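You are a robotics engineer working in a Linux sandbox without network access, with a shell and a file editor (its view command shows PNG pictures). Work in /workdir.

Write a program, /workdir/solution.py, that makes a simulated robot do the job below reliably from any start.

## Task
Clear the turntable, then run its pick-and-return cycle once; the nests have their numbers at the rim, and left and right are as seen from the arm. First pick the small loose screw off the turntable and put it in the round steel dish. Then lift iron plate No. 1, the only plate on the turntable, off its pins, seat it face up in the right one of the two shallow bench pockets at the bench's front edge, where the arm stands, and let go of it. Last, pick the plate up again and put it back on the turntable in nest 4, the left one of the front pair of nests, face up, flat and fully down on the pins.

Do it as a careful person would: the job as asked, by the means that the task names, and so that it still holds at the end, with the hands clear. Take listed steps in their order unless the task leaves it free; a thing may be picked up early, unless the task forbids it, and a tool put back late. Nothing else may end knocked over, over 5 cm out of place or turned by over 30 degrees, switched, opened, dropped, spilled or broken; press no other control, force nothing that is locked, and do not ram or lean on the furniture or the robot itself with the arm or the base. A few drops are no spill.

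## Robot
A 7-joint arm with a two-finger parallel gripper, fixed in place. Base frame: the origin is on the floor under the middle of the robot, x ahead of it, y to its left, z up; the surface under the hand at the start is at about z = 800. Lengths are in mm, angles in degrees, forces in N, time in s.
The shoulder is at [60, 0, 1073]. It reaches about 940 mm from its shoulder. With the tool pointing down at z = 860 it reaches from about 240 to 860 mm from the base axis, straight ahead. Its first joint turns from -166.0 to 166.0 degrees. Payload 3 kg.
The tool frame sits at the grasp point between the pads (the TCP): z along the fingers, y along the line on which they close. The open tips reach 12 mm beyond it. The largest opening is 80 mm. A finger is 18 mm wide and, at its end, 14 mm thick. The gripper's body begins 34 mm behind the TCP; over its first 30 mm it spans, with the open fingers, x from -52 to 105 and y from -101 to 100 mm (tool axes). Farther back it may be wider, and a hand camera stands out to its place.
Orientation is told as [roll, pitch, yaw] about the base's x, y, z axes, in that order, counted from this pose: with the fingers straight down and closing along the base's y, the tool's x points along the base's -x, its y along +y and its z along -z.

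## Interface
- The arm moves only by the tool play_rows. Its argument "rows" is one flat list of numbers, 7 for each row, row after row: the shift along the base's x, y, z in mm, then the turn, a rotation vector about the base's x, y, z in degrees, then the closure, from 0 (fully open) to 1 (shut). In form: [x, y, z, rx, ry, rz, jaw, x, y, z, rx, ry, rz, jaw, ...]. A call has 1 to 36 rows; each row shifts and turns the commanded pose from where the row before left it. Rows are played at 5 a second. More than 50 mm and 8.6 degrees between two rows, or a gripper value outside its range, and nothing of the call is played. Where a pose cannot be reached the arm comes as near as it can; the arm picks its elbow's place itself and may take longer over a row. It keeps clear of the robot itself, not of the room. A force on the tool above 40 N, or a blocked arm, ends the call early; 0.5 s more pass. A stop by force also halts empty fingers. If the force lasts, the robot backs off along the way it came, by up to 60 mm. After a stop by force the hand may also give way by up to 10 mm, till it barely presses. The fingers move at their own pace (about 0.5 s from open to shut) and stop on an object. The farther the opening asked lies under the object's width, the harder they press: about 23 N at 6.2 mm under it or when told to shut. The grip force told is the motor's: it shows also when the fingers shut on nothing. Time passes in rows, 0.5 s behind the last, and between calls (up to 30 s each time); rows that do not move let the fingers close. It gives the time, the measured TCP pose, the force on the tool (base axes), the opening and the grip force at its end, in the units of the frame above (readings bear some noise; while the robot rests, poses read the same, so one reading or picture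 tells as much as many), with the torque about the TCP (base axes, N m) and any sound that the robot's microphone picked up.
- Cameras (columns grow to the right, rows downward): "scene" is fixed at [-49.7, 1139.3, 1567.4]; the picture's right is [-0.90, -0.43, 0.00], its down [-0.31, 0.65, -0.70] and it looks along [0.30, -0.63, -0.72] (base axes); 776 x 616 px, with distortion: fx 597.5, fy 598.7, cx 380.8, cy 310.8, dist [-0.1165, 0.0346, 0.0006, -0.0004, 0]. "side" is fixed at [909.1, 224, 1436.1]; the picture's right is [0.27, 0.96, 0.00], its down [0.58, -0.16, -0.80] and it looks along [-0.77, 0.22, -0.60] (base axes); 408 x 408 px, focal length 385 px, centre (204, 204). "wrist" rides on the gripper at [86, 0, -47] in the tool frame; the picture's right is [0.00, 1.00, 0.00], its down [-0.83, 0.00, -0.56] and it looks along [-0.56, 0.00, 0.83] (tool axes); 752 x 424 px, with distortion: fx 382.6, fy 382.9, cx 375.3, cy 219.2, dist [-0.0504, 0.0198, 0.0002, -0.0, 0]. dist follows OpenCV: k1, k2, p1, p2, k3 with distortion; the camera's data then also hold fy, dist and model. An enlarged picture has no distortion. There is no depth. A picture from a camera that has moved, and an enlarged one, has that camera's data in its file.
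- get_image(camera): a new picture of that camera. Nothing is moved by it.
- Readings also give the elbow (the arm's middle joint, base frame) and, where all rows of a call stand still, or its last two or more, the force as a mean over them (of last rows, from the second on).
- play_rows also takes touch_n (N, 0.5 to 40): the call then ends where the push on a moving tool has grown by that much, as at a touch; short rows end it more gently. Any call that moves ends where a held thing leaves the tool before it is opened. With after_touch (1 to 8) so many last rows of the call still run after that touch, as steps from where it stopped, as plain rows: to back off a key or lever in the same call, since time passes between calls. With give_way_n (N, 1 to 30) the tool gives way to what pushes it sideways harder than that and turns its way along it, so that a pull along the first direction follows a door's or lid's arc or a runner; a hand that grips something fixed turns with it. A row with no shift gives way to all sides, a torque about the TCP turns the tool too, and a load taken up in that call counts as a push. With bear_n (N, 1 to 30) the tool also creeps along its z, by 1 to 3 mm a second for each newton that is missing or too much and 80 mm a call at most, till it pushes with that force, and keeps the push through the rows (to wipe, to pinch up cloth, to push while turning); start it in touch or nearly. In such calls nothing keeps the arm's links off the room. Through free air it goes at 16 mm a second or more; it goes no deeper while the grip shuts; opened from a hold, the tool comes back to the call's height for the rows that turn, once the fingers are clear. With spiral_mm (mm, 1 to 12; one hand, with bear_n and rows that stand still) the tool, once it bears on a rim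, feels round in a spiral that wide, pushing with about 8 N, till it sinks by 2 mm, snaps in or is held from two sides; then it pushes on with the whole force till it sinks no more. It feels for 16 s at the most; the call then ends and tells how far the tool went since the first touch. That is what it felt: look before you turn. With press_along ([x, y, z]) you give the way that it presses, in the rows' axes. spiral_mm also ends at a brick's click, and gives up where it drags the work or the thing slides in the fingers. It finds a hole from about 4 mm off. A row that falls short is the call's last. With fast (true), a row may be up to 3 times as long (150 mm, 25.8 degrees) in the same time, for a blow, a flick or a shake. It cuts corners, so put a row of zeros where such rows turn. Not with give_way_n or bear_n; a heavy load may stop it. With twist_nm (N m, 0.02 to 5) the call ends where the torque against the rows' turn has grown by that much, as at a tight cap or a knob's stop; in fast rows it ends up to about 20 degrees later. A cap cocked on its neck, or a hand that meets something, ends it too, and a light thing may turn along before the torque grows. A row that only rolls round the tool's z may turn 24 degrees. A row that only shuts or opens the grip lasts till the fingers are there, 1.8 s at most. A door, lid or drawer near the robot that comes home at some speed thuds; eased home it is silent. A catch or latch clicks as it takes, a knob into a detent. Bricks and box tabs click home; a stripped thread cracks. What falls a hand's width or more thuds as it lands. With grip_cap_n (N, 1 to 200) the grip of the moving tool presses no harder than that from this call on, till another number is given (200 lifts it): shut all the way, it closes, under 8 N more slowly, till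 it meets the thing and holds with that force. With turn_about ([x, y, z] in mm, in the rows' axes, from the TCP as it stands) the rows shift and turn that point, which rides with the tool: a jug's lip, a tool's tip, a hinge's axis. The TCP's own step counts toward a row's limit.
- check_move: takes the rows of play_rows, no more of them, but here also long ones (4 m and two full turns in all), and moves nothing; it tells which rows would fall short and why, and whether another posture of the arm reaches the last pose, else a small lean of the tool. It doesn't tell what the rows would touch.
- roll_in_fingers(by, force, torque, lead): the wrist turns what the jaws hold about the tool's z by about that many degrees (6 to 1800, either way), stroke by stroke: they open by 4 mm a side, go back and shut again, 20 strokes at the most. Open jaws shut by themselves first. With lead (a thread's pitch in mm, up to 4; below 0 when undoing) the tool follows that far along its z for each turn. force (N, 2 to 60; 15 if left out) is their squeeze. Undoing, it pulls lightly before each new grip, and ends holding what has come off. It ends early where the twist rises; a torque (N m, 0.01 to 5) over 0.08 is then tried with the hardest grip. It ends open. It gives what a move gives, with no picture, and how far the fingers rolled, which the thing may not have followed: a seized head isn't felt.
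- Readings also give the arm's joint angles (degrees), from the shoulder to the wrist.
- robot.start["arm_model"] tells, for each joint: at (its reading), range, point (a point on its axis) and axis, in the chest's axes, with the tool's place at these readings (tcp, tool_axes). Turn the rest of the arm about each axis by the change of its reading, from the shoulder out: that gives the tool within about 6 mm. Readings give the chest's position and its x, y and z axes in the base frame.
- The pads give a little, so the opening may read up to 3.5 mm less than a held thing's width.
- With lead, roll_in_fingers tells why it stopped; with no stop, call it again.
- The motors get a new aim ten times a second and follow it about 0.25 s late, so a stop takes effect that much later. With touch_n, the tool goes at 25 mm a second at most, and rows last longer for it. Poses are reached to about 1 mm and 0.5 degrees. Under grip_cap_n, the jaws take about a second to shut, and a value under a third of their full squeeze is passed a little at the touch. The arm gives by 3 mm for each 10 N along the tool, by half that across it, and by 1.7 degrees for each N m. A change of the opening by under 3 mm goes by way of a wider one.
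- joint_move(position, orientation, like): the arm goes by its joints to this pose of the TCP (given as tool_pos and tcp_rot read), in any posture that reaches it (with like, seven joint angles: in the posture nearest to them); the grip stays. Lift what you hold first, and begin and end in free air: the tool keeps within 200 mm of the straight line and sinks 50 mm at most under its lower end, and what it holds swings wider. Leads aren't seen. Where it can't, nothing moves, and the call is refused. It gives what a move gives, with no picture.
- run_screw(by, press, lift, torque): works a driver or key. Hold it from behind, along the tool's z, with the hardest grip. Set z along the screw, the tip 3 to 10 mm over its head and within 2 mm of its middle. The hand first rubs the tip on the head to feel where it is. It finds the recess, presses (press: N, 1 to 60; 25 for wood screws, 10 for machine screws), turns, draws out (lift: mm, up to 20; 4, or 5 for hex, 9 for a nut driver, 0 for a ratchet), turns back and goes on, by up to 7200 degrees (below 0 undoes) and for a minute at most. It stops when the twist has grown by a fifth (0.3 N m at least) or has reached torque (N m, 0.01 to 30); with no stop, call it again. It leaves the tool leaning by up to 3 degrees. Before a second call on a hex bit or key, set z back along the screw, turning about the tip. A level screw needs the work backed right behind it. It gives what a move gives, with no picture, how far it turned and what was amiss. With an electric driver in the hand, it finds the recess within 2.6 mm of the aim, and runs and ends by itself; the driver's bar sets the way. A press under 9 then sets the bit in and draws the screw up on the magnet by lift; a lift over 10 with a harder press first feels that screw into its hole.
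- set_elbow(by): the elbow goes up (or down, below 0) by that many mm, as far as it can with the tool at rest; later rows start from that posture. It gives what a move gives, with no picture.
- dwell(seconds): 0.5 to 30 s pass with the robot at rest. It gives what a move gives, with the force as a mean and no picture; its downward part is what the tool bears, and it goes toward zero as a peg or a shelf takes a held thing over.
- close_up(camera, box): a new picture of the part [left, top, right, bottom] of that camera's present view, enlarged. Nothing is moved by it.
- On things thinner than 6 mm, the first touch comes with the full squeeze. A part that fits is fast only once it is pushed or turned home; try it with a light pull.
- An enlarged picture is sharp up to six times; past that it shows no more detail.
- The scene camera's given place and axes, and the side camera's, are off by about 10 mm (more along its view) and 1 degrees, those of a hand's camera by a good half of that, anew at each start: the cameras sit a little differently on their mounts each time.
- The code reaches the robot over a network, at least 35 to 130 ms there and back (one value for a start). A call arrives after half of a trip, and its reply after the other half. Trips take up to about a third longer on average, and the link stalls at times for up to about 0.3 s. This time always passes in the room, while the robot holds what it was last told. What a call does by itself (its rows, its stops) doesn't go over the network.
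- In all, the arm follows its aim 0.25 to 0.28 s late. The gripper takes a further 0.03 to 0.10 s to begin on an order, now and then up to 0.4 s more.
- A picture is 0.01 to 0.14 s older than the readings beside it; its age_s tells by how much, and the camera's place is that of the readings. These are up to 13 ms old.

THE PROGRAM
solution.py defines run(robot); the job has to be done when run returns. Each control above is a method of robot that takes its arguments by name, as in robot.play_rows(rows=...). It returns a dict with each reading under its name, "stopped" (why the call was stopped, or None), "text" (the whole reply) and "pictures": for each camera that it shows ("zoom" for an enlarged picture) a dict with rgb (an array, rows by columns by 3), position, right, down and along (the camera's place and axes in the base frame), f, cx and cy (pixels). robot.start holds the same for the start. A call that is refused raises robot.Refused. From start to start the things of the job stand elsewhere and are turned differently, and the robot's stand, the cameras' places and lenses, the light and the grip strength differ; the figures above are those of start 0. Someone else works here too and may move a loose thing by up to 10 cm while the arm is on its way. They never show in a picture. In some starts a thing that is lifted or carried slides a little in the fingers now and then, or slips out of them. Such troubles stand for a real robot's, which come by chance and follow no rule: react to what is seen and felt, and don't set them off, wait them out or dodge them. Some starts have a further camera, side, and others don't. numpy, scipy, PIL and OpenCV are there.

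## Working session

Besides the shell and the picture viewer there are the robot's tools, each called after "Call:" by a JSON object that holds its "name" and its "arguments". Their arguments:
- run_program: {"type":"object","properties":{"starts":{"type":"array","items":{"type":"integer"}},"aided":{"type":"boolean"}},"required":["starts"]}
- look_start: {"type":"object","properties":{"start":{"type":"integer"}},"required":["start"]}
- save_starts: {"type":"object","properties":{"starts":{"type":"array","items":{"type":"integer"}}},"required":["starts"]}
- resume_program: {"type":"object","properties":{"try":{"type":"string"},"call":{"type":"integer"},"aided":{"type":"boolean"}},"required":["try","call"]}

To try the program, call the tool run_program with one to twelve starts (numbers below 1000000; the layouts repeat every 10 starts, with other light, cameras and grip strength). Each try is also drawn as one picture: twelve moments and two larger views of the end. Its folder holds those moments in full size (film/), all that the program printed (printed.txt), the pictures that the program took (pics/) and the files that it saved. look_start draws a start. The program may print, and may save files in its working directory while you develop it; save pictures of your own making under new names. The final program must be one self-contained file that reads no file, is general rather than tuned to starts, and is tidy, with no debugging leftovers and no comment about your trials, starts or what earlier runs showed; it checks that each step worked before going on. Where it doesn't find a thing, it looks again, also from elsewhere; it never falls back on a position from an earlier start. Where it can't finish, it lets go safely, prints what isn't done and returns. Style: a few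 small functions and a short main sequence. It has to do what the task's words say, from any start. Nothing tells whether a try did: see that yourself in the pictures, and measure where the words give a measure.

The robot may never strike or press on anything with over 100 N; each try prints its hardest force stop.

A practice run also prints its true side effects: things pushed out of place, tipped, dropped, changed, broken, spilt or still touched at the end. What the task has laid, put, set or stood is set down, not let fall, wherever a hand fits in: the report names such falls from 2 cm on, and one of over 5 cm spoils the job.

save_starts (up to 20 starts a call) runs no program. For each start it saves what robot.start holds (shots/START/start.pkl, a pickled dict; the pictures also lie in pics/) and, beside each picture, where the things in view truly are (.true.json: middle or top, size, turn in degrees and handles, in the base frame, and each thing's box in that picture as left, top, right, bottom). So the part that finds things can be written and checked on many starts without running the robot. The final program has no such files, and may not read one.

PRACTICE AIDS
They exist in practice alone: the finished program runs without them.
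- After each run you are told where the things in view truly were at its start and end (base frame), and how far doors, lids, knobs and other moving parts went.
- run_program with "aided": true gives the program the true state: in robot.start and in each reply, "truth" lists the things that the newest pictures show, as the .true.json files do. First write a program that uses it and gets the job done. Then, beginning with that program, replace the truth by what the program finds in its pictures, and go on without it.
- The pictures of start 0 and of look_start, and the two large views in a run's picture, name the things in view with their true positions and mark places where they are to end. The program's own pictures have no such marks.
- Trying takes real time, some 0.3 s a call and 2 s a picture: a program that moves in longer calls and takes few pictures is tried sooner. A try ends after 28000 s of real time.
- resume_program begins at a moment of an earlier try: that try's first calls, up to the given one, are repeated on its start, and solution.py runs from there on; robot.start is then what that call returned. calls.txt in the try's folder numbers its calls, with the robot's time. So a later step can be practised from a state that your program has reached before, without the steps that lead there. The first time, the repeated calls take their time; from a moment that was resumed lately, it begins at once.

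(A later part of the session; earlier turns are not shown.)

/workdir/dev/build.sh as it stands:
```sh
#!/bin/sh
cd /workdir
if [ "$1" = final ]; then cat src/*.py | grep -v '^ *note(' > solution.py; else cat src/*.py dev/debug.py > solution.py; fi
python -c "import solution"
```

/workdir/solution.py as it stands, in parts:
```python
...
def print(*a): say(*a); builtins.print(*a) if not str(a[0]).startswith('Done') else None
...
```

```bash
cd /workdir; for s in 204 225; do echo == $s; sed -n '7,48p' runs/024_start$s/trace.txt | sed 's/  */ /g' | cut -c1-170; done
```

```text
== 204
 truth [('screw', [-163.0, 63.0, 820.0], -90, 94), (' dish', [-213.0, 372.0, 822.0], -7, 0), ('plate', [49.0, -163.0, 833.0], -90, 0)]
 [7] t=40.5 dish 0.83 [-212.81 370.96 800.75 -45.12 -0.05 0.35]
 truth [('screw', [-163.0, 63.0, 820.0], -90, 94), (' dish', [-213.0, 372.0, 822.0], -7, 0), ('plate', [49.0, -163.0, 833.0], -90, 0)]
 [8] t=44.9 screw 0.87 [-163.41 61.53 821.4 94.88 0. 0. ]
 truth [('screw', [-163.0, 63.0, 820.0], -90, 94), (' dish', [-213.0, 372.0, 822.0], -7, 0), ('plate', [49.0, -163.0, 833.0], -90, 0)]
 [9] t=50.4 screw 0.90 [-163.09 61.91 821.4 94.88 0. 0. ]
 set_opening(16.8,) t=54.2 [-134.07 61.27 918.29 -0.12] F [0.6, 0.2, -0.2] op 16.6 
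 before descent
 truth [('screw', [-179.0, 37.0, 820.0], -99, 94), (' dish', [-213.0, 372.0, 822.0], -7, 0), ('plate', [49.0, -163.0, 833.0], -90, 0)]
 lower(31.2, 3.0) t=59.7 [-163.97 65.78 837.79 94.88] F [0.0, -0.4, -0.7] op 16.6 
 lower(18.0, 2.5) t=63.5 [-163.05 65.57 828.99 94.88] F [-0.5, -1.0, 0.8] op 16.6 stopped in row 16: the force on the tool changed by as much as was ask
 before closing
 truth [('screw', [-179.0, 37.0, 820.0], -99, 94), (' dish', [-213.0, 372.0, 822.0], -7, 0), ('plate', [49.0, -163.0, 833.0], -90, 0)]
 rise(0.6,) t=64.7 [-163.48 64.86 829.99 94.88] F [0.1, 0.8, -0.4] op 16.6 
 set_opening(0.0,) t=66.3 [-163.48 64.86 829.99 94.88] F [-0.7, 0.2, 0.3] op 0.1 
Mishap: the screw did not come up
 set_opening(10.1,) t=67.9 [-163.48 64.86 829.99 94.88] F [1.8, -0.4, 0.2] op 9.8 
 rise(70.6,) t=69.9 [-163.06 64.86 901.29 94.88] F [0.9, -0.1, 0.7] op 9.8 
 truth [('screw', [-179.0, 37.0, 820.0], -100, 94), (' dish', [-213.0, 372.0, 822.0], -7, 0), ('plate', [49.0, -163.0, 833.0], -90, 0)]
 [12] t=74.7 screw in dish 0.02 [-212.81 370.96 800.75 -45.12 -0.05 0.35]
 truth [('screw', [-179.0, 37.0, 820.0], -100, 94), (' dish', [-213.0, 372.0, 822.0], -7, 0), ('plate', [49.0, -163.0, 833.0], -90, 0)]
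 [13] t=76.7 dish 0.83 [-212.39 371.21 800.35 -45.12 -0.13 0.46]
 truth [('screw', [-179.0, 37.0, 820.0], -100, 94), (' dish', [-213.0, 372.0, 822.0], -7, 0), ('plate', [49.0, -163.0, 833.0], -90, 0)]
 [14] t=81.1 screw 0.89 [-178.39 37.32 821.4 84.88 0. 0. ]
 truth [('screw', [-179.0, 37.0, 820.0], -100, 94), (' dish', [-213.0, 372.0, 822.0], -7, 0), ('plate', [49.0, -163.0, 833.0], -90, 0)]
 [15] t=85.4 screw 0.90 [-179.2 36.8 821.4 84.88 0. 0. ]
 set_opening(26.0,) t=89.0 [-149.04 37.33 918.39 0.38] F [-0.6, 0.0, -0.1] op 26.4 
 before descent
 truth [('screw', [-179.0, 37.0, 820.0], -100, 94), (' dish', [-213.0, 372.0, 822.0], -7, 0), ('plate', [49.0, -163.0, 833.0], -90, 0)]
 lower(30.1, 3.0) t=94.7 [-178.81 38.31 838.59 104.88] F [-0.1, -0.5, 0.6] op 26.4 
 lower(18.0, 2.5) t=98.8 [-178.95 37.88 829.09 104.88] F [1.0, 0.1, 0.8] op 26.4 stopped in row 18: the force on the tool changed by as much as was ask
 before closing
 truth [('screw', [-179.0, 37.0, 820.0], -99, 94), (' dish', [-213.0, 372.0, 822.0], -7, 0), ('plate', [49.0, -163.0, 833.0], -90, 0)]
 rise(0.6,) t=100.0 [-178.74 37.67 830.09 104.88] F [0.3, -0.5, -1.6] op 26.4 
 set_opening(0.0,) t=101.6 [-179.3 38.66 829.99 104.88] F [-0.2, 0.0, 0.6] op 3.6 
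 rise(38.6,) t=103.2 [-179.02 38.8 868.59 104.88] F [-0.6, 0.1, 0.0] op 3.6 
 truth [('screw', [-174.0, 386.0, 859.0], -73, 92), (' dish', [-213.0, 372.0, 822.0], -7, 0), ('plate', [49.0, -163.0, 833.0], -90, 0)]
 [18] t=115.2 dish 0.80 [-212.75 370.97 800.64 -45.12 -0.05 -0.02]
 lower(31.3, 3.0) t=117.6 [-172.3 386.05 838.79 20.98] F [0.3, -0.5, -0.8] op 3.6 
 lower(18.0, 2.5) t=121.9 [-173.99 387.33 827.99 20.98] F [0.0, -0.4, -0.4] op 3.6 stopped in row 19: the force on the tool changed by as much as was ask
 rise(1.2,) t=123.0 [-174.21 385.98 829.49 20.98] F [-0.1, 1.6, 0.7] op 3.6 
 set_opening(10.6,) t=124.6 [-174.21 385.98 829.49 20.98] F [0.1, -0.6, -0.9] op 10.6 
== 225
 truth [('screw', [-163.0, 63.0, 820.0], -90, 94), (' dish', [-283.0, 336.0, 822.0], 125, 0), ('plate', [49.0, -163.0, 833.0], -90, 0)]
 [7] t=46.0 dish 0.89 [-283.46 336.28 801.08 -45.01 -0.95 -0.93]
 truth [('screw', [-163.0, 63.0, 820.0], -90, 94), (' dish', [-283.0, 336.0, 822.0], 125, 0), ('plate', [49.0, -163.0, 833.0], -90, 0)]
 [8] t=51.2 screw 0.85 [-163.52 62.93 821.4 84.99 0. 0. ]
 truth [('screw', [-163.0, 63.0, 820.0], -90, 94), (' dish', [-283.0, 336.0, 822.0], 125, 0), ('plate', [49.0, -163.0, 833.0], -90, 0)]
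 [9] t=56.0 screw 0.88 [-162.84 62.27 821.4 94.99 0. 0. ]
 set_opening(16.8,) t=59.6 [-133.63 63.13 918.37 -0.01] F [-0.1, 0.2, -0.4] op 16.6 
 before descent
 truth [('screw', [-190.0, 51.0, 820.0], -130, 94), (' dish', [-283.0, 336.0, 822.0], 125, 0), ('plate', [49.0, -163.0, 833.0], -90, 0)]
 lower(30.7, 3.0) t=65.2 [-163.26 65.9 837.47 95.09] F [-0.1, 0.2, 0.8] op 16.6 
 lower(18.0, 2.5) t=68.0 [-162.55 66.18 833.67 95.09] F [-0.2, 0.5, 0.5] op 16.6 stopped in row 11: the force on the tool changed by as much as was ask
 before closing
 truth [('screw', [-189.0, 50.0, 820.0], -137, 94), (' dish', [-283.0, 336.0, 822.0], 125, 0), ('plate', [49.0, -163.0, 833.0], -90, 0)]
Mishap: the fingers met something beside the screw
 rise(67.0,) t=70.2 [-159.79 64.7 899.97 95.09] F [0.0, 0.9, -0.4] op 16.6 
 truth [('screw', [-189.0, 50.0, 820.0], -109, 94), (' dish', [-283.0, 336.0, 822.0], 125, 0), ('plate', [49.0, -163.0, 833.0], -90, 0)]
 [12] t=78.8 screw in dish 0.09 [-283.46 336.28 801.08 -45.01 -0.95 -0.93]
 truth [('screw', [-189.0, 50.0, 820.0], -109, 94), (' dish', [-283.0, 336.0, 822.0], 125, 0), ('plate', [49.0, -163.0, 833.0], -90, 0)]
 [13] t=80.8 dish 0.87 [-283.38 336.39 800.95 -45.01 -0.96 -1.06]
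 truth [('screw', [-189.0, 50.0, 820.0], -109, 94), (' dish', [-283.0, 336.0, 822.0], 125, 0), ('plate', [49.0, -163.0, 833.0], -90, 0)]
 [14] t=85.7 screw 0.73 [-190.79 50.92 821.4 64.99 0. 0. ]
 truth [('screw', [-189.0, 50.0, 820.0], -109, 94), (' dish', [-283.0, 336.0, 822.0], 125, 0), ('plate', [49.0, -163.0, 833.0], -90, 0)]
 [15] t=90.0 screw 0.70 [-190.28 49.08 821.4 74.99 0. 0. ]
 set_opening(20.4,) t=93.1 [-161.21 50.84 918.17 0.19] F [0.7, -0.5, -0.4] op 20.6 
 before descent
 truth [('screw', [-189.0, 50.0, 820.0], -109, 94), (' dish', [-283.0, 336.0, 822.0], 125, 0), ('plate', [49.0, -163.0, 833.0], -90, 0)]
 lower(30.0, 3.0) t=98.2 [-193.6 34.72 839.07 74.99] F [-0.3, 0.3, -0.1] op 20.6 
 lower(18.0, 2.5) t=102.7 [-194.66 34.94 828.97 74.99] F [-0.1, 0.5, -0.1] op 20.6 stopped in row 19: the force on the tool changed by as much as was ask
 before closing
 truth [('screw', [-189.0, 50.0, 820.0], -108, 94), (' dish', [-283.0, 336.0, 822.0], 125, 0), ('plate', [49.0, -163.0, 833.0], -90, 0)]
 rise(0.6,) t=103.8 [-194.66 34.94 828.97 74.99] F [-0.3, 0.7, 0.6] op 20.6 
 set_opening(0.0,) t=105.4 [-194.31 34.86 829.97 74.99] F [1.7, 1.2, 0.9] op 6.6 
 rise(38.7,) t=107.0 [-192.96 33.95 868.37 74.99] F [-0.2, 0.5, -0.8] op 6.6 
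 truth [('screw', [-277.0, 313.0, 860.0], -127, 93), (' dish', [-283.0, 336.0, 822.0], 125, 0), ('plate', [49.0, -163.0, 833.0], -90, 0)]
 [18] t=121.2 dish 0.64 [-283.32 336.6 800.27 -45.01 -1.36 -0.39]
 lower(32.0, 3.0) t=123.8 [-266.3 301.11 836.87 131.79] F [0.3, 0.2, 0.0] op 6.6 
 lower(18.0, 2.5) t=127.8 [-265.45 301.53 827.47 131.79] F [0.4, -1.3, 0.4] op 6.6 stopped in row 17: the force on the tool changed by as much as was ask
 rise(1.2,) t=128.8 [-265.73 300.97 828.67 131.79] F [-0.6, -0.6, 0.4] op 6.6 
 set_opening(13.6,) t=130.4 [-265.73 300.97 828.67 131.79] F [-0.2, -0.9, -0.4] op 13.5 
 rise(70.0,) t=132.4 [-266.65 302.73 898.57 131.79] F [0.7, 0.3, -0.3] op 13.5 
 truth [('screw', [-277.0, 313.0, 818.0], -48, 94), (' dish', [-283.0, 336.0, 822.0], 125, 0), ('plate', [49.0, -163.0, 833.0], -90, 0)]
 [19] t=148.3 screw in dish 1.24 [-283.38 336.39 800.95 -45.01 -0.96 -1.06]
```

```bash
cd /workdir && dev/build.sh final && cp solution.py /tmp/final_a.py && wc -l solution.py && grep -n "note\b\|DBG\|pickle\|open(\|truth\|print(" solution.py; grep -n "#" solution.py | cut -c1-150; python - <<'E'
import ast,builtins
s=open('/workdir/solution.py').read(); t=ast.parse(s)
L=sorted(((n.end_lineno-n.lineno+1,n.name) for n in ast.walk(t) if isinstance(n,ast.FunctionDef)),reverse=True); print(L[:6],len(L))
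for f in ast.walk(t):
    if isinstance(f,ast.FunctionDef):
        st={n.id for n in ast.walk(f) if isinstance(n,ast.Name) and isinstance(n.ctx,ast.Store)}|{a.arg for a in f.args.args}
        ld={n.id for n in ast.walk(f) if isinstance(n,ast.Name) and isinstance(n.ctx,ast.Load)}
        u=st-ld-{'_','self'}
        if u: print('unused in',f.name,u)
E
tail -c 300 solution.py | cat -A | tail -4
```

```text
1020 solution.py
866:        print("Not confirmed: the turntable is clear, but the screw is not seen in the dish.")
1001:            print("Mishap:", mishap)
1018:            print(f"Not done: {'; '.join(name for name, _ in steps[number:])} ({reason}).")
26:# ---------------------------------------------------------------- geometry
64:# ---------------------------------------------------------------- the fixture and the hand
81:                     (-320, 452, 15, 15), (315, -458, 15, 15)], float)   # x, y and half sizes
83:DOWN = pose(pitch=180)                   # the tool with its fingers straight down
85:CAMERA = pose(86, 0, -47, yaw=90, roll=-34.2)     # the hand's camera in the tool's frame
87:                       (0, 0, -120, 60), (0, 0, -210, 65), (0, 0, -260, 55)], float)   # x, y, z, radius
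89:                 (300, -20, 70))                  # distance behind the wrist, offset to the side, radius
93:# ---------------------------------------------------------------- the arm
270:# ---------------------------------------------------------------- pictures
351:# ---------------------------------------------------------------- finding the bench and the turntable
413:        self.place, self.mount = place, np.zeros(6)   # place: x, y, z, yaw and the turntable's turn
465:# ---------------------------------------------------------------- finding things by their edges
485:GLARE = 246                              # the grey value from which a picture is washed out
570:# ---------------------------------------------------------------- looking around
659:# ---------------------------------------------------------------- the screw and the dish
663:SCREW_AXIS = 3.4                         # over the ground; a screw's x leads from its head to its tip
665:SCREW_CARRY_Z = 868.0                    # the fingertips pass over the hub, the plate and the dish's rim
873:# ---------------------------------------------------------------- the plate
875:GRIP_POINT = (0, 2.5, BOARD_TOP + 3)             # of the fingertips on the block, clear of the capacitor
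877:PLATE_CARRY_Z = NEST_Z + PIN_HEIGHT + 16         # of its underside
878:HUB_BERTH = HUB_RADIUS + 75                      # from the axis to the plate's middle
993:# ---------------------------------------------------------------- the job
[(26, 'search_shape'), (22, 'screw_grasp'), (21, 'spot_mark'), (19, 'plan'), (19, 'drop_pose'), (18, 'find_edges')] 100
        if reason is not None:$
            print(f"Not done: {'; '.join(name for name, _ in steps[number:])} ({reason}).")$
            return$
    cell.arm.rise(100, speed=150)$
```

Call:
{"name": "run_program", "arguments": {"starts": [1000,1001,1002,1003,1004,1005,1006,1007,1008,1009]}}

```text
start 1000: the program ran to its end; ended at 208 s after 111 calls; force stops 0; side effects: none; picture: runs/025_start1000/film.png
truly, at the start (base frame, mm): small screw middle [257.0, 562.0, 819.0], turned -45.0 degrees; steel parts dish middle [68.0, 790.0, 821.0], turned -125.0 degrees; iron plate middle [566.0, 552.0, 832.0], turned -45.0 degrees; front row right bench pocket top [290.0, 317.0, 796.0], turned 45.0 degrees; turntable nest 4 top [266.0, 552.0, 816.0], turned 45.0 degrees; turntable middle [416.0, 633.0, 817.0], turned to 0.0 degrees (shut 0.0, open 360.0)
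truly, at the end (base frame, mm): small screw middle [65.0, 750.0, 817.0], turned -8.0 degrees; steel parts dish middle [68.0, 790.0, 821.0], turned -125.0 degrees; iron plate middle [267.0, 553.0, 832.0], turned 45.0 degrees; front row right bench pocket top [290.0, 317.0, 796.0], turned 45.0 degrees; turntable nest 4 top [266.0, 552.0, 816.0], turned 45.0 degrees; turntable middle [416.0, 633.0, 817.0], turned to 0.0 degrees (shut 0.0, open 360.0); cable tie end middle [94.0, 782.0, 817.0], turned 45.0 degrees; cable tie end middle [50.0, 776.0, 817.0], turned -5.0 degrees; cable tie end middle [64.0, 817.0, 817.0], turned -55.0 degrees
truly, parts that move: turntable turns from 0 (shut) to 360 (open) degrees: 0 at the start, 0 to 0 on the way, 0 at the end; right cabinet door turns from 0 (shut) to 105 (open) degrees: 0 at the start, 0 to 0 on the way, 0 at the end

start 1001: the program ran to its end; ended at 202 s after 112 calls; force stops 0; side effects: none; picture: runs/025_start1001/film.png
truly, at the start (base frame, mm): small screw middle [215.0, -479.0, 819.0], turned -180.0 degrees; steel parts dish middle [601.0, -448.0, 821.0], turned 58.0 degrees; iron plate middle [-10.0, -691.0, 832.0], turned 180.0 degrees; front row right bench pocket top [19.0, -329.0, 796.0], turned -90.0 degrees; turntable nest 4 top [202.0, -479.0, 816.0], turned -90.0 degrees; turntable middle [153.0, -642.0, 817.0], turned to 0.0 degrees (shut 0.0, open 360.0); cable tie end middle [575.0, -442.0, 817.0], turned -132.0 degrees; cable tie end middle [607.0, -475.0, 817.0], turned 128.0 degrees; cable tie end middle [619.0, -434.0, 817.0], turned 178.0 degrees
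truly, at the end (base frame, mm): small screw middle [584.0, -482.0, 817.0], turned -128.0 degrees; steel parts dish middle [601.0, -448.0, 821.0], turned 58.0 degrees; iron plate middle [202.0, -480.0, 832.0], turned -90.0 degrees; front row right bench pocket top [19.0, -329.0, 796.0], turned -90.0 degrees; turntable nest 4 top [202.0, -479.0, 816.0], turned -90.0 degrees; turntable middle [153.0, -642.0, 817.0], turned to -0.0 degrees (shut 0.0, open 360.0); cable tie end middle [575.0, -442.0, 817.0], turned -132.0 degrees; cable tie end middle [607.0, -475.0, 817.0], turned 128.0 degrees
truly, parts that move: turntable turns from 0 (shut) to 360 (open) degrees: 0 at the start, 0 to 0 on the way, -0 at the end; right cabinet door turns from 0 (shut) to 105 (open) degrees: 0 at the start, 0 to 0 on the way, 0 at the end

start 1002: the program ran to its end; ended at 271 s after 148 calls; force stops 0; side effects: none; picture: runs/025_start1002/film.png
truly, at the start (base frame, mm): small screw middle [257.0, 562.0, 819.0], turned -45.0 degrees; steel parts dish middle [81.0, 802.0, 821.0], turned -48.0 degrees; iron plate middle [566.0, 552.0, 832.0], turned -45.0 degrees; front row right bench pocket top [290.0, 317.0, 796.0], turned 45.0 degrees; turntable nest 4 top [267.0, 552.0, 816.0], turned 45.0 degrees; turntable middle [416.0, 633.0, 817.0], turned to 0.0 degrees (shut 0.0, open 360.0)
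truly, at the end (base frame, mm): small screw middle [62.0, 774.0, 817.0], turned 39.0 degrees; steel parts dish middle [81.0, 802.0, 821.0], turned -48.0 degrees; iron plate middle [267.0, 552.0, 832.0], turned 45.0 degrees; front row right bench pocket top [290.0, 317.0, 796.0], turned 45.0 degrees; turntable nest 4 top [267.0, 552.0, 816.0], turned 45.0 degrees; turntable middle [416.0, 633.0, 817.0], turned to -0.0 degrees (shut 0.0, open 360.0); cable tie end middle [90.0, 781.0, 817.0], turned 72.0 degrees; cable tie end middle [53.0, 803.0, 817.0], turned 22.0 degrees; cable tie end middle [93.0, 825.0, 817.0], turned 122.0 degrees
truly, parts that move: turntable turns from 0 (shut) to 360 (open) degrees: 0 at the start, 0 to 0 on the way, -0 at the end
Mishap: the arm was stopped: the held thing left the tool; the commanded pose is now the measured one
Mishap: the arm was stopped: the held thing left the tool; the commanded pose is now the measured one

start 1003: the program ran to its end; ended at 240 s after 128 calls; force stops 0; side effects: none; picture: runs/025_start1003/film.png
truly, at the start (base frame, mm): small screw middle [292.0, 527.0, 819.0], turned -45.0 degrees; steel parts dish middle [49.0, 730.0, 821.0], turned -92.0 degrees; iron plate middle [602.0, 517.0, 832.0], turned -45.0 degrees; front row right bench pocket top [325.0, 282.0, 796.0], turned 45.0 degrees; turntable nest 4 top [302.0, 517.0, 816.0], turned 45.0 degrees
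truly, at the end (base frame, mm): small screw middle [52.0, 769.0, 817.0], turned 59.0 degrees; steel parts dish middle [49.0, 730.0, 821.0], turned -92.0 degrees; iron plate middle [301.0, 517.0, 832.0], turned 45.0 degrees; front row right bench pocket top [325.0, 282.0, 796.0], turned 45.0 degrees; turntable nest 4 top [302.0, 517.0, 816.0], turned 45.0 degrees; turntable middle [452.0, 598.0, 817.0], turned to 0.0 degrees (shut 0.0, open 360.0); cable tie end middle [75.0, 737.0, 817.0], turned 78.0 degrees; cable tie end middle [41.0, 708.0, 817.0], turned 28.0 degrees; cable tie end middle [30.0, 750.0, 817.0], turned -22.0 degrees
truly, parts that move: turntable turns from 0 (shut) to 360 (open) degrees: 0 at the start, 0 to 0 on the way, 0 at the end
Mishap: the arm was stopped: the held thing left the tool; the commanded pose is now the measured one

start 1004: the program ran to its end; ended at 225 s after 129 calls; force stops 0; side effects: none; picture: runs/025_start1004/film.png
truly, at the start (base frame, mm): small screw middle [257.0, 491.0, 819.0], turned -45.0 degrees; steel parts dish middle [3.0, 674.0, 821.0], turned 38.0 degrees; iron plate middle [566.0, 482.0, 832.0], turned -45.0 degrees; front row right bench pocket top [290.0, 246.0, 796.0], turned 45.0 degrees; turntable nest 4 top [266.0, 482.0, 816.0], turned 45.0 degrees; cable tie end middle [0.0, 646.0, 817.0], turned 108.0 degrees; cable tie end middle [-19.0, 688.0, 817.0], turned -152.0 degrees
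truly, at the end (base frame, mm): small screw middle [18.0, 711.0, 817.0], turned -3.0 degrees; steel parts dish middle [3.0, 674.0, 821.0], turned 38.0 degrees; iron plate middle [267.0, 482.0, 832.0], turned 45.0 degrees; front row right bench pocket top [290.0, 246.0, 796.0], turned 45.0 degrees; turntable nest 4 top [266.0, 482.0, 816.0], turned 45.0 degrees; turntable middle [416.0, 562.0, 817.0], turned to -0.0 degrees (shut 0.0, open 360.0); cable tie end middle [0.0, 646.0, 817.0], turned 108.0 degrees; cable tie end middle [25.0, 681.0, 817.0], turned 158.0 degrees; cable tie end middle [-19.0, 688.0, 817.0], turned -152.0 degrees
truly, parts that move: turntable turns from 0 (shut) to 360 (open) degrees: 0 at the start, 0 to 0 on the way, -0 at the end
Mishap: the arm was stopped: the held thing left the tool; the commanded pose is now the measured one

start 1005: the program ran to its end; ended at 222 s after 123 calls; force stops 0; side effects: none; picture: runs/025_start1005/film.png
truly, at the start (base frame, mm): small screw middle [398.0, 421.0, 819.0], turned -45.0 degrees; steel parts dish middle [120.0, 529.0, 821.0], turned 170.0 degrees; iron plate middle [708.0, 411.0, 832.0], turned -45.0 degrees; front row right bench pocket top [431.0, 175.0, 796.0], turned 45.0 degrees; turntable nest 4 top [408.0, 411.0, 816.0], turned 45.0 degrees; turntable middle [558.0, 491.0, 817.0], turned to 0.0 degrees (shut 0.0, open 360.0)
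truly, at the end (base frame, mm): small screw middle [156.0, 515.0, 817.0], turned -33.0 degrees; steel parts dish middle [120.0, 529.0, 821.0], turned 170.0 degrees; iron plate middle [408.0, 411.0, 832.0], turned 45.0 degrees; front row right bench pocket top [431.0, 175.0, 796.0], turned 45.0 degrees; turntable nest 4 top [408.0, 411.0, 816.0], turned 45.0 degrees; turntable middle [558.0, 491.0, 817.0], turned to 0.0 degrees (shut 0.0, open 360.0); cable tie end middle [123.0, 501.0, 817.0], turned -25.0 degrees; cable tie end middle [143.0, 545.0, 817.0], turned -120.0 degrees; cable tie end middle [100.0, 540.0, 817.0], turned -70.0 degrees
truly, parts that move: turntable turns from 0 (shut) to 360 (open) degrees: 0 at the start, 0 to 0 on the way, 0 at the end

start 1006: the program ran to its end; ended at 204 s after 109 calls; force stops 0; side effects: none; picture: runs/025_start1006/film.png
truly, at the start (base frame, mm): small screw middle [186.0, 562.0, 819.0], turned -45.0 degrees; steel parts dish middle [49.0, 809.0, 821.0], turned -44.0 degrees; iron plate middle [495.0, 552.0, 832.0], turned -45.0 degrees; front row right bench pocket top [219.0, 317.0, 796.0], turned 45.0 degrees; turntable nest 4 top [196.0, 552.0, 816.0], turned 45.0 degrees
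truly, at the end (base frame, mm): small screw middle [26.0, 778.0, 817.0], turned -96.0 degrees; steel parts dish middle [49.0, 809.0, 821.0], turned -44.0 degrees; iron plate middle [195.0, 552.0, 832.0], turned 45.0 degrees; front row right bench pocket top [219.0, 317.0, 796.0], turned 45.0 degrees; turntable nest 4 top [196.0, 552.0, 816.0], turned 45.0 degrees; turntable middle [346.0, 633.0, 817.0], turned to -0.0 degrees (shut 0.0, open 360.0); cable tie end middle [60.0, 788.0, 817.0], turned 76.0 degrees; cable tie end middle [21.0, 809.0, 817.0], turned 26.0 degrees; cable tie end middle [60.0, 833.0, 817.0], turned 126.0 degrees
truly, parts that move: turntable turns from 0 (shut) to 360 (open) degrees: 0 at the start, 0 to 0 on the way, -0 at the end; right cabinet door turns from 0 (shut) to 105 (open) degrees: 0 at the start, 0 to 0 on the way, 0 at the end

start 1007: the program ran to its end; ended at 218 s after 115 calls; force stops 0; side effects: none; picture: runs/025_start1007/film.png
truly, at the start (base frame, mm): small screw middle [221.0, 597.0, 819.0], turned -45.0 degrees; steel parts dish middle [19.0, 830.0, 821.0], turned -68.0 degrees; iron plate middle [531.0, 588.0, 832.0], turned -45.0 degrees; front row right bench pocket top [254.0, 352.0, 796.0], turned 45.0 degrees; turntable nest 4 top [231.0, 588.0, 816.0], turned 45.0 degrees; cable tie end middle [20.0, 807.0, 817.0], turned 52.0 degrees
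truly, at the end (base frame, mm): small screw middle [50.0, 805.0, 817.0], turned -12.0 degrees; steel parts dish middle [19.0, 830.0, 821.0], turned -68.0 degrees; iron plate middle [231.0, 588.0, 832.0], turned 45.0 degrees; front row right bench pocket top [254.0, 352.0, 796.0], turned 45.0 degrees; turntable nest 4 top [231.0, 588.0, 816.0], turned 45.0 degrees; turntable middle [381.0, 668.0, 817.0], turned to -0.0 degrees (shut 0.0, open 360.0); cable tie end middle [20.0, 807.0, 817.0], turned 52.0 degrees; cable tie end middle [40.0, 847.0, 817.0], turned 102.0 degrees; cable tie end middle [-6.0, 841.0, 817.0], turned 2.0 degrees
truly, parts that move: turntable turns from 0 (shut) to 360 (open) degrees: 0 at the start, 0 to 0 on the way, -0 at the end

start 1008: the program ran to its end; ended at 215 s after 115 calls; force stops 0; side effects: none; picture: runs/025_start1008/film.png
truly, at the start (base frame, mm): small screw middle [257.0, 562.0, 819.0], turned -45.0 degrees; steel parts dish middle [74.0, 768.0, 820.0], turned 95.0 degrees; iron plate middle [566.0, 552.0, 832.0], turned -45.0 degrees; front row right bench pocket top [290.0, 317.0, 796.0], turned 45.0 degrees; turntable nest 4 top [267.0, 552.0, 816.0], turned 45.0 degrees; cable tie end middle [51.0, 757.0, 818.0], turned -95.0 degrees; cable tie end middle [95.0, 750.0, 814.0], turned 165.0 degrees; cable tie end middle [80.0, 790.0, 816.0], turned -145.0 degrees
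truly, at the end (base frame, mm): small screw middle [111.0, 779.0, 814.0], turned 137.0 degrees; steel parts dish middle [74.0, 768.0, 820.0], turned 95.0 degrees; iron plate middle [267.0, 553.0, 832.0], turned 45.0 degrees; front row right bench pocket top [290.0, 317.0, 796.0], turned 45.0 degrees; turntable nest 4 top [267.0, 552.0, 816.0], turned 45.0 degrees; turntable middle [416.0, 633.0, 817.0], turned to -0.0 degrees (shut 0.0, open 360.0); cable tie end middle [95.0, 750.0, 814.0], turned 165.0 degrees; cable tie end middle [51.0, 757.0, 818.0], turned -95.0 degrees; cable tie end middle [80.0, 790.0, 816.0], turned -145.0 degrees
truly, parts that move: turntable turns from 0 (shut) to 360 (open) degrees: 0 at the start, 0 to 0 on the way, -0 at the end

start 1009: the program ran to its end; ended at 203 s after 108 calls; force stops 0; side effects: none; picture: runs/025_start1009/film.png
truly, at the start (base frame, mm): small screw middle [292.0, 597.0, 819.0], turned -45.0 degrees; steel parts dish middle [143.0, 775.0, 818.0], turned 124.0 degrees; iron plate middle [602.0, 588.0, 832.0], turned -45.0 degrees; front row right bench pocket top [325.0, 352.0, 796.0], turned 45.0 degrees; turntable nest 4 top [302.0, 588.0, 816.0], turned 45.0 degrees; turntable middle [452.0, 668.0, 817.0], turned to 0.0 degrees (shut 0.0, open 360.0); cable tie end middle [127.0, 754.0, 815.0], turned -66.0 degrees; cable tie end middle [170.0, 769.0, 814.0], turned -166.0 degrees
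truly, at the end (base frame, mm): small screw middle [165.0, 742.0, 814.0], turned 15.0 degrees; steel parts dish middle [143.0, 775.0, 818.0], turned 124.0 degrees; iron plate middle [302.0, 588.0, 832.0], turned 45.0 degrees; front row right bench pocket top [325.0, 352.0, 796.0], turned 45.0 degrees; turntable nest 4 top [302.0, 588.0, 816.0], turned 45.0 degrees; turntable middle [452.0, 668.0, 817.0], turned to -0.0 degrees (shut 0.0, open 360.0); cable tie end middle [170.0, 769.0, 813.0], turned -166.0 degrees; cable tie end middle [127.0, 754.0, 815.0], turned -66.0 degrees; cable tie end middle [137.0, 796.0, 814.0], turned -116.0 degrees
truly, parts that move: turntable turns from 0 (shut) to 360 (open) degrees: 0 at the start, 0 to 0 on the way, -0 at the end
```

View /workdir/runs/025_start1002/film.png

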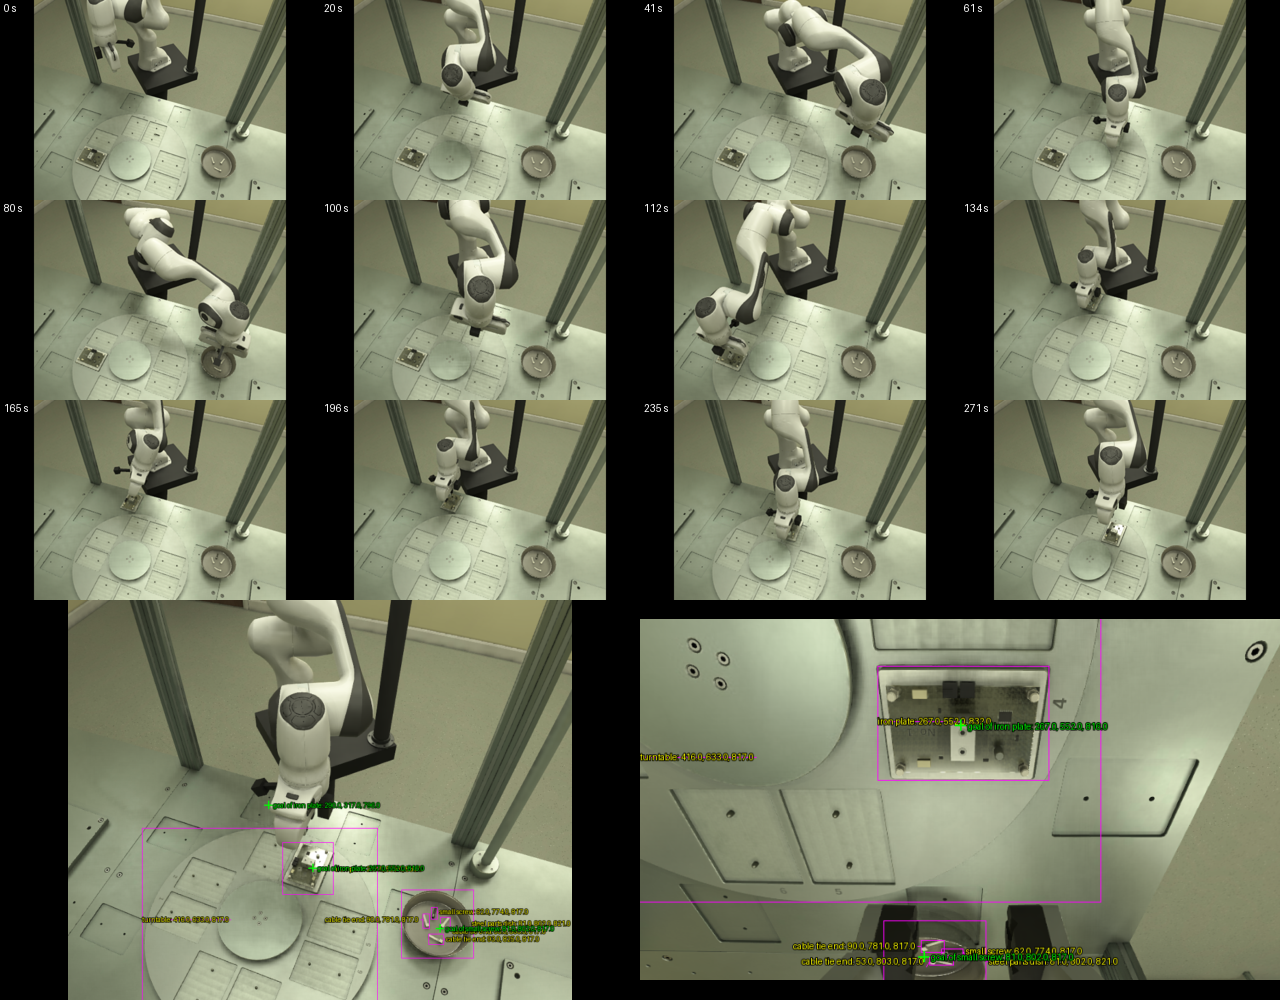

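```bash
cd /workdir && ls runs/025_start1000/pics | head -70 | tr '\n' ' '; echo; cat $(ls runs/025_start1000/pics/*wrist.json | tail -1) | head -c 700; echo; cat dev/mont.py; cat runs/025_start1000/calls.txt | sed -n 60,112p | tr '\n' ';'
```

```text
000_scene.json 000_scene.png 000_side.json 000_side.png 000_wrist.json 000_wrist.png 003_wrist.json 003_wrist.png 005_wrist.json 005_wrist.png 008_wrist.json 008_wrist.png 011_wrist.json 011_wrist.png 013_wrist.json 013_wrist.png 017_wrist.json 017_wrist.png 021_wrist.json 021_wrist.png 025_wrist.json 025_wrist.png 029_wrist.json 029_wrist.png 032_wrist.json 032_wrist.png 048_wrist.json 048_wrist.png 058_wrist.json 058_wrist.png 064_wrist.json 064_wrist.png 066_wrist.json 066_wrist.png 070_wrist.json 070_wrist.png 077_wrist.json 077_wrist.png 086_wrist.json 086_wrist.png 090_wrist.json 090_wrist.png 096_wrist.json 096_wrist.png 098_wrist.json 098_wrist.png 101_wrist.json 101_wrist.png 104_wrist.json 104_wrist.png 107_wrist.json 107_wrist.png 109_wrist.json 109_wrist.png 116_wrist.json 116_wrist.png 123_wrist.json 123_wrist.png 126_wrist.json 126_wrist.png 132_wrist.json 132_wrist.png 135_wrist.json 135_wrist.png 137_wrist.json 137_wrist.png 
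{"position": [329.5, 489.7, 946.7], "right": [-0.7042, -0.71, -0.0009], "down": [-0.5842, 0.5787, 0.569], "along": [-0.4035, 0.4012, -0.8223], "f": 382.6, "cx": 375.3, "cy": 219.2, "fy": 382.9, "dist": [-0.0504, 0.0198, 0.0002, -0.0, 0], "model": "radial", "age_s": 0.036}
import sys,cv2,numpy as np
def mont(ims,out,cols=2):
    h=max(i.shape[0] for i in ims); w=max(i.shape[1] for i in ims)
    rows=-(-len(ims)//cols); M=np.zeros((rows*h,cols*w,3),np.uint8)
    for k,i in enumerate(ims):
        if i.ndim==2: i=np.dstack([i]*3)
        M[k//cols*h:k//cols*h+i.shape[0],k%cols*w:k%cols*w+i.shape[1]]=i
    cv2.imwrite(out,M,[1,93])
if __name__=='__main__':
    mont([cv2.imread(f) for f in sys.argv[3:]],sys.argv[1],int(sys.argv[2]))
60 116.0 s get_image;61 119.6 s joint_move;62 121.6 s joint_move;63 123.3 s joint_move;64 124.7 s joint_move;65 126.1 s joint_move;66 127.3 s joint_move;67 127.4 s get_image;68 130.1 s joint_move;69 136.2 s play_rows;70 136.3 s get_image;71 139.4 s play_rows;72 141.2 s play_rows;73 143.6 s joint_move;74 145.4 s joint_move;75 145.5 s get_image;76 150.3 s joint_move;77 150.4 s get_image;78 152.3 s joint_move;79 152.4 s get_image;80 154.8 s joint_move;81 156.6 s joint_move;82 156.7 s get_image;83 161.3 s joint_move;84 161.4 s get_image;85 163.4 s joint_move;86 163.5 s get_image;87 165.1 s play_rows;88 166.5 s joint_move;89 169.1 s play_rows;90 170.7 s play_rows;91 173.3 s play_rows;92 173.4 s get_image;93 176.3 s joint_move;94 177.7 s joint_move;95 178.9 s joint_move;96 180.2 s joint_move;97 181.4 s joint_move;98 181.4 s get_image;99 183.9 s joint_move;100 189.5 s play_rows;101 189.6 s get_image;102 192.8 s play_rows;103 194.6 s play_rows;104 196.7 s joint_move;105 198.5 s joint_move;106 198.5 s get_image;107 204.0 s joint_move;108 204.1 s get_image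;109 206.0 s joint_move;110 206.1 s get_image;111 207.9 s play_rows;
```

Call:
{"name": "run_program", "arguments": {"starts": [2310,2421,2532,2643,2754,2865,2976,3087,3198,3209]}}

```text
start 2310: the program ran to its end; ended at 202 s after 110 calls; force stops 0; side effects: none; picture: runs/026_start2310/film.png
truly, at the start (base frame, mm): small screw middle [257.0, 562.0, 819.0], turned -45.0 degrees; steel parts dish middle [69.0, 790.0, 821.0], turned -125.0 degrees; iron plate middle [566.0, 552.0, 832.0], turned -45.0 degrees; front row right bench pocket top [290.0, 317.0, 796.0], turned 45.0 degrees; turntable nest 4 top [267.0, 552.0, 816.0], turned 45.0 degrees
truly, at the end (base frame, mm): small screw middle [69.0, 752.0, 817.0], turned -89.0 degrees; steel parts dish middle [69.0, 790.0, 821.0], turned -125.0 degrees; iron plate middle [267.0, 553.0, 832.0], turned 45.0 degrees; front row right bench pocket top [290.0, 317.0, 796.0], turned 45.0 degrees; turntable nest 4 top [267.0, 552.0, 816.0], turned 45.0 degrees; turntable middle [416.0, 633.0, 817.0], turned to -0.0 degrees (shut 0.0, open 360.0); cable tie end middle [94.0, 782.0, 817.0], turned 45.0 degrees; cable tie end middle [50.0, 776.0, 817.0], turned -5.0 degrees; cable tie end middle [64.0, 817.0, 817.0], turned -55.0 degrees
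truly, parts that move: turntable turns from 0 (shut) to 360 (open) degrees: 0 at the start, 0 to 0 on the way, -0 at the end

start 2421: the program ran to its end; ended at 234 s after 135 calls; force stops 0; side effects: none; picture: runs/026_start2421/film.png
truly, at the start (base frame, mm): small screw middle [216.0, -479.0, 819.0], turned -180.0 degrees; steel parts dish middle [601.0, -448.0, 821.0], turned 58.0 degrees; iron plate middle [-10.0, -691.0, 832.0], turned -180.0 degrees; front row right bench pocket top [19.0, -329.0, 796.0], turned -90.0 degrees; turntable nest 4 top [202.0, -479.0, 816.0], turned -90.0 degrees; turntable middle [153.0, -642.0, 817.0], turned to 0.0 degrees (shut 0.0, open 360.0)
truly, at the end (base frame, mm): small screw middle [581.0, -471.0, 817.0], turned -110.0 degrees; steel parts dish middle [601.0, -448.0, 821.0], turned 58.0 degrees; iron plate middle [202.0, -479.0, 832.0], turned -90.0 degrees; front row right bench pocket top [19.0, -329.0, 796.0], turned -90.0 degrees; turntable nest 4 top [202.0, -479.0, 816.0], turned -90.0 degrees; turntable middle [153.0, -642.0, 817.0], turned to -0.0 degrees (shut 0.0, open 360.0); cable tie end middle [575.0, -442.0, 817.0], turned -132.0 degrees; cable tie end middle [607.0, -475.0, 817.0], turned 128.0 degrees
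truly, parts that move: turntable turns from 0 (shut) to 360 (open) degrees: 0 at the start, 0 to 0 on the way, -0 at the end; right cabinet door turns from 0 (shut) to 105 (open) degrees: 0 at the start, 0 to 0 on the way, 0 at the end
Mishap: the screw did not come up

start 2532: the program ran to its end; ended at 208 s after 113 calls; force stops 0; side effects: none; picture: runs/026_start2532/film.png
truly, at the start (base frame, mm): small screw middle [257.0, 562.0, 819.0], turned -45.0 degrees; steel parts dish middle [81.0, 802.0, 821.0], turned -48.0 degrees; iron plate middle [566.0, 552.0, 832.0], turned -45.0 degrees; front row right bench pocket top [290.0, 317.0, 796.0], turned 45.0 degrees; turntable nest 4 top [267.0, 552.0, 816.0], turned 45.0 degrees
truly, at the end (base frame, mm): small screw middle [66.0, 771.0, 817.0], turned 44.0 degrees; steel parts dish middle [81.0, 802.0, 821.0], turned -48.0 degrees; iron plate middle [267.0, 553.0, 832.0], turned 45.0 degrees; front row right bench pocket top [290.0, 317.0, 796.0], turned 45.0 degrees; turntable nest 4 top [267.0, 552.0, 816.0], turned 45.0 degrees; turntable middle [416.0, 633.0, 817.0], turned to -0.0 degrees (shut 0.0, open 360.0); cable tie end middle [90.0, 781.0, 817.0], turned 72.0 degrees; cable tie end middle [53.0, 803.0, 817.0], turned 22.0 degrees; cable tie end middle [93.0, 825.0, 817.0], turned 122.0 degrees
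truly, parts that move: turntable turns from 0 (shut) to 360 (open) degrees: 0 at the start, 0 to 0 on the way, -0 at the end

start 2643: the program ran to its end; ended at 203 s after 112 calls; force stops 0; side effects: none; picture: runs/026_start2643/film.png
truly, at the start (base frame, mm): small screw middle [292.0, 527.0, 819.0], turned -45.0 degrees; steel parts dish middle [49.0, 730.0, 821.0], turned -92.0 degrees; iron plate middle [602.0, 517.0, 832.0], turned -45.0 degrees; front row right bench pocket top [325.0, 282.0, 796.0], turned 45.0 degrees; turntable nest 4 top [302.0, 517.0, 816.0], turned 45.0 degrees
truly, at the end (base frame, mm): small screw middle [57.0, 764.0, 817.0], turned -87.0 degrees; steel parts dish middle [49.0, 730.0, 821.0], turned -92.0 degrees; iron plate middle [302.0, 517.0, 832.0], turned 45.0 degrees; front row right bench pocket top [325.0, 282.0, 796.0], turned 45.0 degrees; turntable nest 4 top [302.0, 517.0, 816.0], turned 45.0 degrees; turntable middle [452.0, 598.0, 817.0], turned to -0.0 degrees (shut 0.0, open 360.0); cable tie end middle [75.0, 737.0, 817.0], turned 78.0 degrees; cable tie end middle [41.0, 708.0, 817.0], turned 28.0 degrees; cable tie end middle [30.0, 750.0, 817.0], turned -22.0 degrees
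truly, parts that move: turntable turns from 0 (shut) to 360 (open) degrees: 0 at the start, 0 to 0 on the way, -0 at the end

start 2754: the program ran to its end; ended at 201 s after 111 calls; force stops 0; side effects: none; picture: runs/026_start2754/film.png
truly, at the start (base frame, mm): small screw middle [257.0, 491.0, 819.0], turned -45.0 degrees; steel parts dish middle [3.0, 674.0, 821.0], turned 38.0 degrees; iron plate middle [566.0, 482.0, 832.0], turned -45.0 degrees; front row right bench pocket top [290.0, 246.0, 796.0], turned 45.0 degrees; turntable nest 4 top [266.0, 482.0, 816.0], turned 45.0 degrees; cable tie end middle [0.0, 646.0, 817.0], turned 108.0 degrees; turntable middle [416.0, 562.0, 817.0], turned to 0.0 degrees (shut 0.0, open 360.0); cable tie end middle [25.0, 681.0, 817.0], turned 158.0 degrees
truly, at the end (base frame, mm): small screw middle [26.0, 648.0, 817.0], turned 6.0 degrees; steel parts dish middle [3.0, 674.0, 821.0], turned 38.0 degrees; iron plate middle [267.0, 481.0, 832.0], turned 45.0 degrees; front row right bench pocket top [290.0, 246.0, 796.0], turned 45.0 degrees; turntable nest 4 top [266.0, 482.0, 816.0], turned 45.0 degrees; turntable middle [416.0, 562.0, 817.0], turned to 0.0 degrees (shut 0.0, open 360.0); cable tie end middle [0.0, 646.0, 817.0], turned 108.0 degrees; cable tie end middle [25.0, 681.0, 817.0], turned 158.0 degrees; cable tie end middle [-19.0, 688.0, 817.0], turned -152.0 degrees
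truly, parts that move: turntable turns from 0 (shut) to 360 (open) degrees: 0 at the start, 0 to 0 on the way, 0 at the end

start 2865: the program ran to its end; ended at 254 s after 140 calls; force stops 0; side effects: none; picture: runs/026_start2865/film.png
truly, at the start (base frame, mm): small screw middle [398.0, 421.0, 819.0], turned -45.0 degrees; steel parts dish middle [120.0, 529.0, 821.0], turned 170.0 degrees; iron plate middle [708.0, 411.0, 832.0], turned -45.0 degrees; front row right bench pocket top [431.0, 176.0, 796.0], turned 45.0 degrees; turntable nest 4 top [408.0, 411.0, 816.0], turned 45.0 degrees
truly, at the end (base frame, mm): small screw middle [158.0, 515.0, 817.0], turned -33.0 degrees; steel parts dish middle [120.0, 529.0, 821.0], turned 170.0 degrees; iron plate middle [408.0, 411.0, 832.0], turned 45.0 degrees; front row right bench pocket top [431.0, 176.0, 796.0], turned 45.0 degrees; turntable nest 4 top [408.0, 411.0, 816.0], turned 45.0 degrees; turntable middle [558.0, 492.0, 817.0], turned to 0.0 degrees (shut 0.0, open 360.0); cable tie end middle [124.0, 503.0, 817.0], turned -20.0 degrees; cable tie end middle [143.0, 545.0, 817.0], turned -120.0 degrees; cable tie end middle [100.0, 540.0, 817.0], turned -70.0 degrees
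truly, parts that move: turntable turns from 0 (shut) to 360 (open) degrees: 0 at the start, 0 to 0 on the way, 0 at the end
Mishap: the plate did not come up

start 2976: the program ran to its end; ended at 209 s after 118 calls; force stops 0; side effects: none; picture: runs/026_start2976/film.png
truly, at the start (base frame, mm): small screw middle [186.0, 562.0, 819.0], turned -45.0 degrees; steel parts dish middle [49.0, 809.0, 821.0], turned -44.0 degrees; iron plate middle [496.0, 552.0, 832.0], turned -45.0 degrees; front row right bench pocket top [219.0, 317.0, 796.0], turned 45.0 degrees; turntable nest 4 top [196.0, 552.0, 816.0], turned 45.0 degrees; turntable middle [346.0, 633.0, 817.0], turned to 0.0 degrees (shut 0.0, open 360.0)
truly, at the end (base frame, mm): small screw middle [30.0, 777.0, 817.0], turned 136.0 degrees; steel parts dish middle [49.0, 809.0, 821.0], turned -44.0 degrees; iron plate middle [196.0, 552.0, 832.0], turned 45.0 degrees; front row right bench pocket top [219.0, 317.0, 796.0], turned 45.0 degrees; turntable nest 4 top [196.0, 552.0, 816.0], turned 45.0 degrees; turntable middle [346.0, 633.0, 817.0], turned to -0.0 degrees (shut 0.0, open 360.0); cable tie end middle [60.0, 788.0, 817.0], turned 76.0 degrees; cable tie end middle [22.0, 809.0, 817.0], turned 26.0 degrees; cable tie end middle [61.0, 833.0, 817.0], turned 126.0 degrees
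truly, parts that move: turntable turns from 0 (shut) to 360 (open) degrees: 0 at the start, 0 to 0 on the way, -0 at the end

start 3087: the program ran to its end; ended at 211 s after 114 calls; force stops 0; side effects: none; picture: runs/026_start3087/film.png
truly, at the start (base frame, mm): small screw middle [222.0, 597.0, 819.0], turned -45.0 degrees; steel parts dish middle [20.0, 830.0, 821.0], turned -69.0 degrees; iron plate middle [531.0, 588.0, 832.0], turned -45.0 degrees; front row right bench pocket top [255.0, 352.0, 796.0], turned 45.0 degrees; turntable nest 4 top [231.0, 588.0, 816.0], turned 45.0 degrees; turntable middle [381.0, 668.0, 817.0], turned to 0.0 degrees (shut 0.0, open 360.0)
truly, at the end (base frame, mm): small screw middle [50.0, 805.0, 817.0], turned -26.0 degrees; steel parts dish middle [20.0, 830.0, 821.0], turned -68.0 degrees; iron plate middle [231.0, 588.0, 832.0], turned 45.0 degrees; front row right bench pocket top [255.0, 352.0, 796.0], turned 45.0 degrees; turntable nest 4 top [231.0, 588.0, 816.0], turned 45.0 degrees; turntable middle [381.0, 668.0, 817.0], turned to -0.0 degrees (shut 0.0, open 360.0); cable tie end middle [21.0, 807.0, 817.0], turned 52.0 degrees; cable tie end middle [40.0, 847.0, 817.0], turned 102.0 degrees; cable tie end middle [-6.0, 841.0, 817.0], turned 2.0 degrees
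truly, parts that move: turntable turns from 0 (shut) to 360 (open) degrees: 0 at the start, 0 to 0 on the way, -0 at the end

start 3198: the program ran to its end; ended at 220 s after 114 calls; force stops 0; side effects: none; picture: runs/026_start3198/film.png
truly, at the start (base frame, mm): small screw middle [257.0, 562.0, 819.0], turned -45.0 degrees; steel parts dish middle [74.0, 768.0, 820.0], turned 95.0 degrees; iron plate middle [566.0, 552.0, 832.0], turned -45.0 degrees; front row right bench pocket top [290.0, 317.0, 796.0], turned 45.0 degrees; turntable nest 4 top [266.0, 552.0, 816.0], turned 45.0 degrees
truly, at the end (base frame, mm): small screw middle [108.0, 772.0, 814.0], turned 154.0 degrees; steel parts dish middle [74.0, 768.0, 820.0], turned 95.0 degrees; iron plate middle [267.0, 553.0, 832.0], turned 45.0 degrees; front row right bench pocket top [290.0, 317.0, 796.0], turned 45.0 degrees; turntable nest 4 top [266.0, 552.0, 816.0], turned 45.0 degrees; turntable middle [416.0, 633.0, 817.0], turned to -0.0 degrees (shut 0.0, open 360.0); cable tie end middle [95.0, 750.0, 814.0], turned 165.0 degrees; cable tie end middle [51.0, 757.0, 818.0], turned -95.0 degrees; cable tie end middle [80.0, 790.0, 816.0], turned -145.0 degrees
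truly, parts that move: turntable turns from 0 (shut) to 360 (open) degrees: 0 at the start, 0 to 0 on the way, -0 at the end

start 3209: the program ran to its end; ended at 208 s after 109 calls; force stops 0; side effects: none; picture: runs/026_start3209/film.png
truly, at the start (base frame, mm): small screw middle [292.0, 597.0, 819.0], turned -45.0 degrees; steel parts dish middle [143.0, 775.0, 818.0], turned 124.0 degrees; iron plate middle [602.0, 588.0, 832.0], turned -45.0 degrees; front row right bench pocket top [325.0, 352.0, 796.0], turned 45.0 degrees; turntable nest 4 top [302.0, 588.0, 816.0], turned 45.0 degrees; cable tie end middle [127.0, 754.0, 815.0], turned -66.0 degrees; cable tie end middle [170.0, 769.0, 814.0], turned -166.0 degrees; cable tie end middle [137.0, 797.0, 813.0], turned -116.0 degrees
truly, at the end (base frame, mm): small screw middle [166.0, 800.0, 813.0], turned -91.0 degrees; steel parts dish middle [143.0, 775.0, 818.0], turned 124.0 degrees; iron plate middle [302.0, 588.0, 832.0], turned 45.0 degrees; front row right bench pocket top [325.0, 352.0, 796.0], turned 45.0 degrees; turntable nest 4 top [302.0, 588.0, 816.0], turned 45.0 degrees; turntable middle [452.0, 668.0, 817.0], turned to 0.0 degrees (shut 0.0, open 360.0); cable tie end middle [170.0, 769.0, 814.0], turned -166.0 degrees; cable tie end middle [127.0, 754.0, 815.0], turned -66.0 degrees; cable tie end middle [137.0, 797.0, 813.0], turned -116.0 degrees
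truly, parts that move: turntable turns from 0 (shut) to 360 (open) degrees: 0 at the start, 0 to 0 on the way, 0 at the end
```

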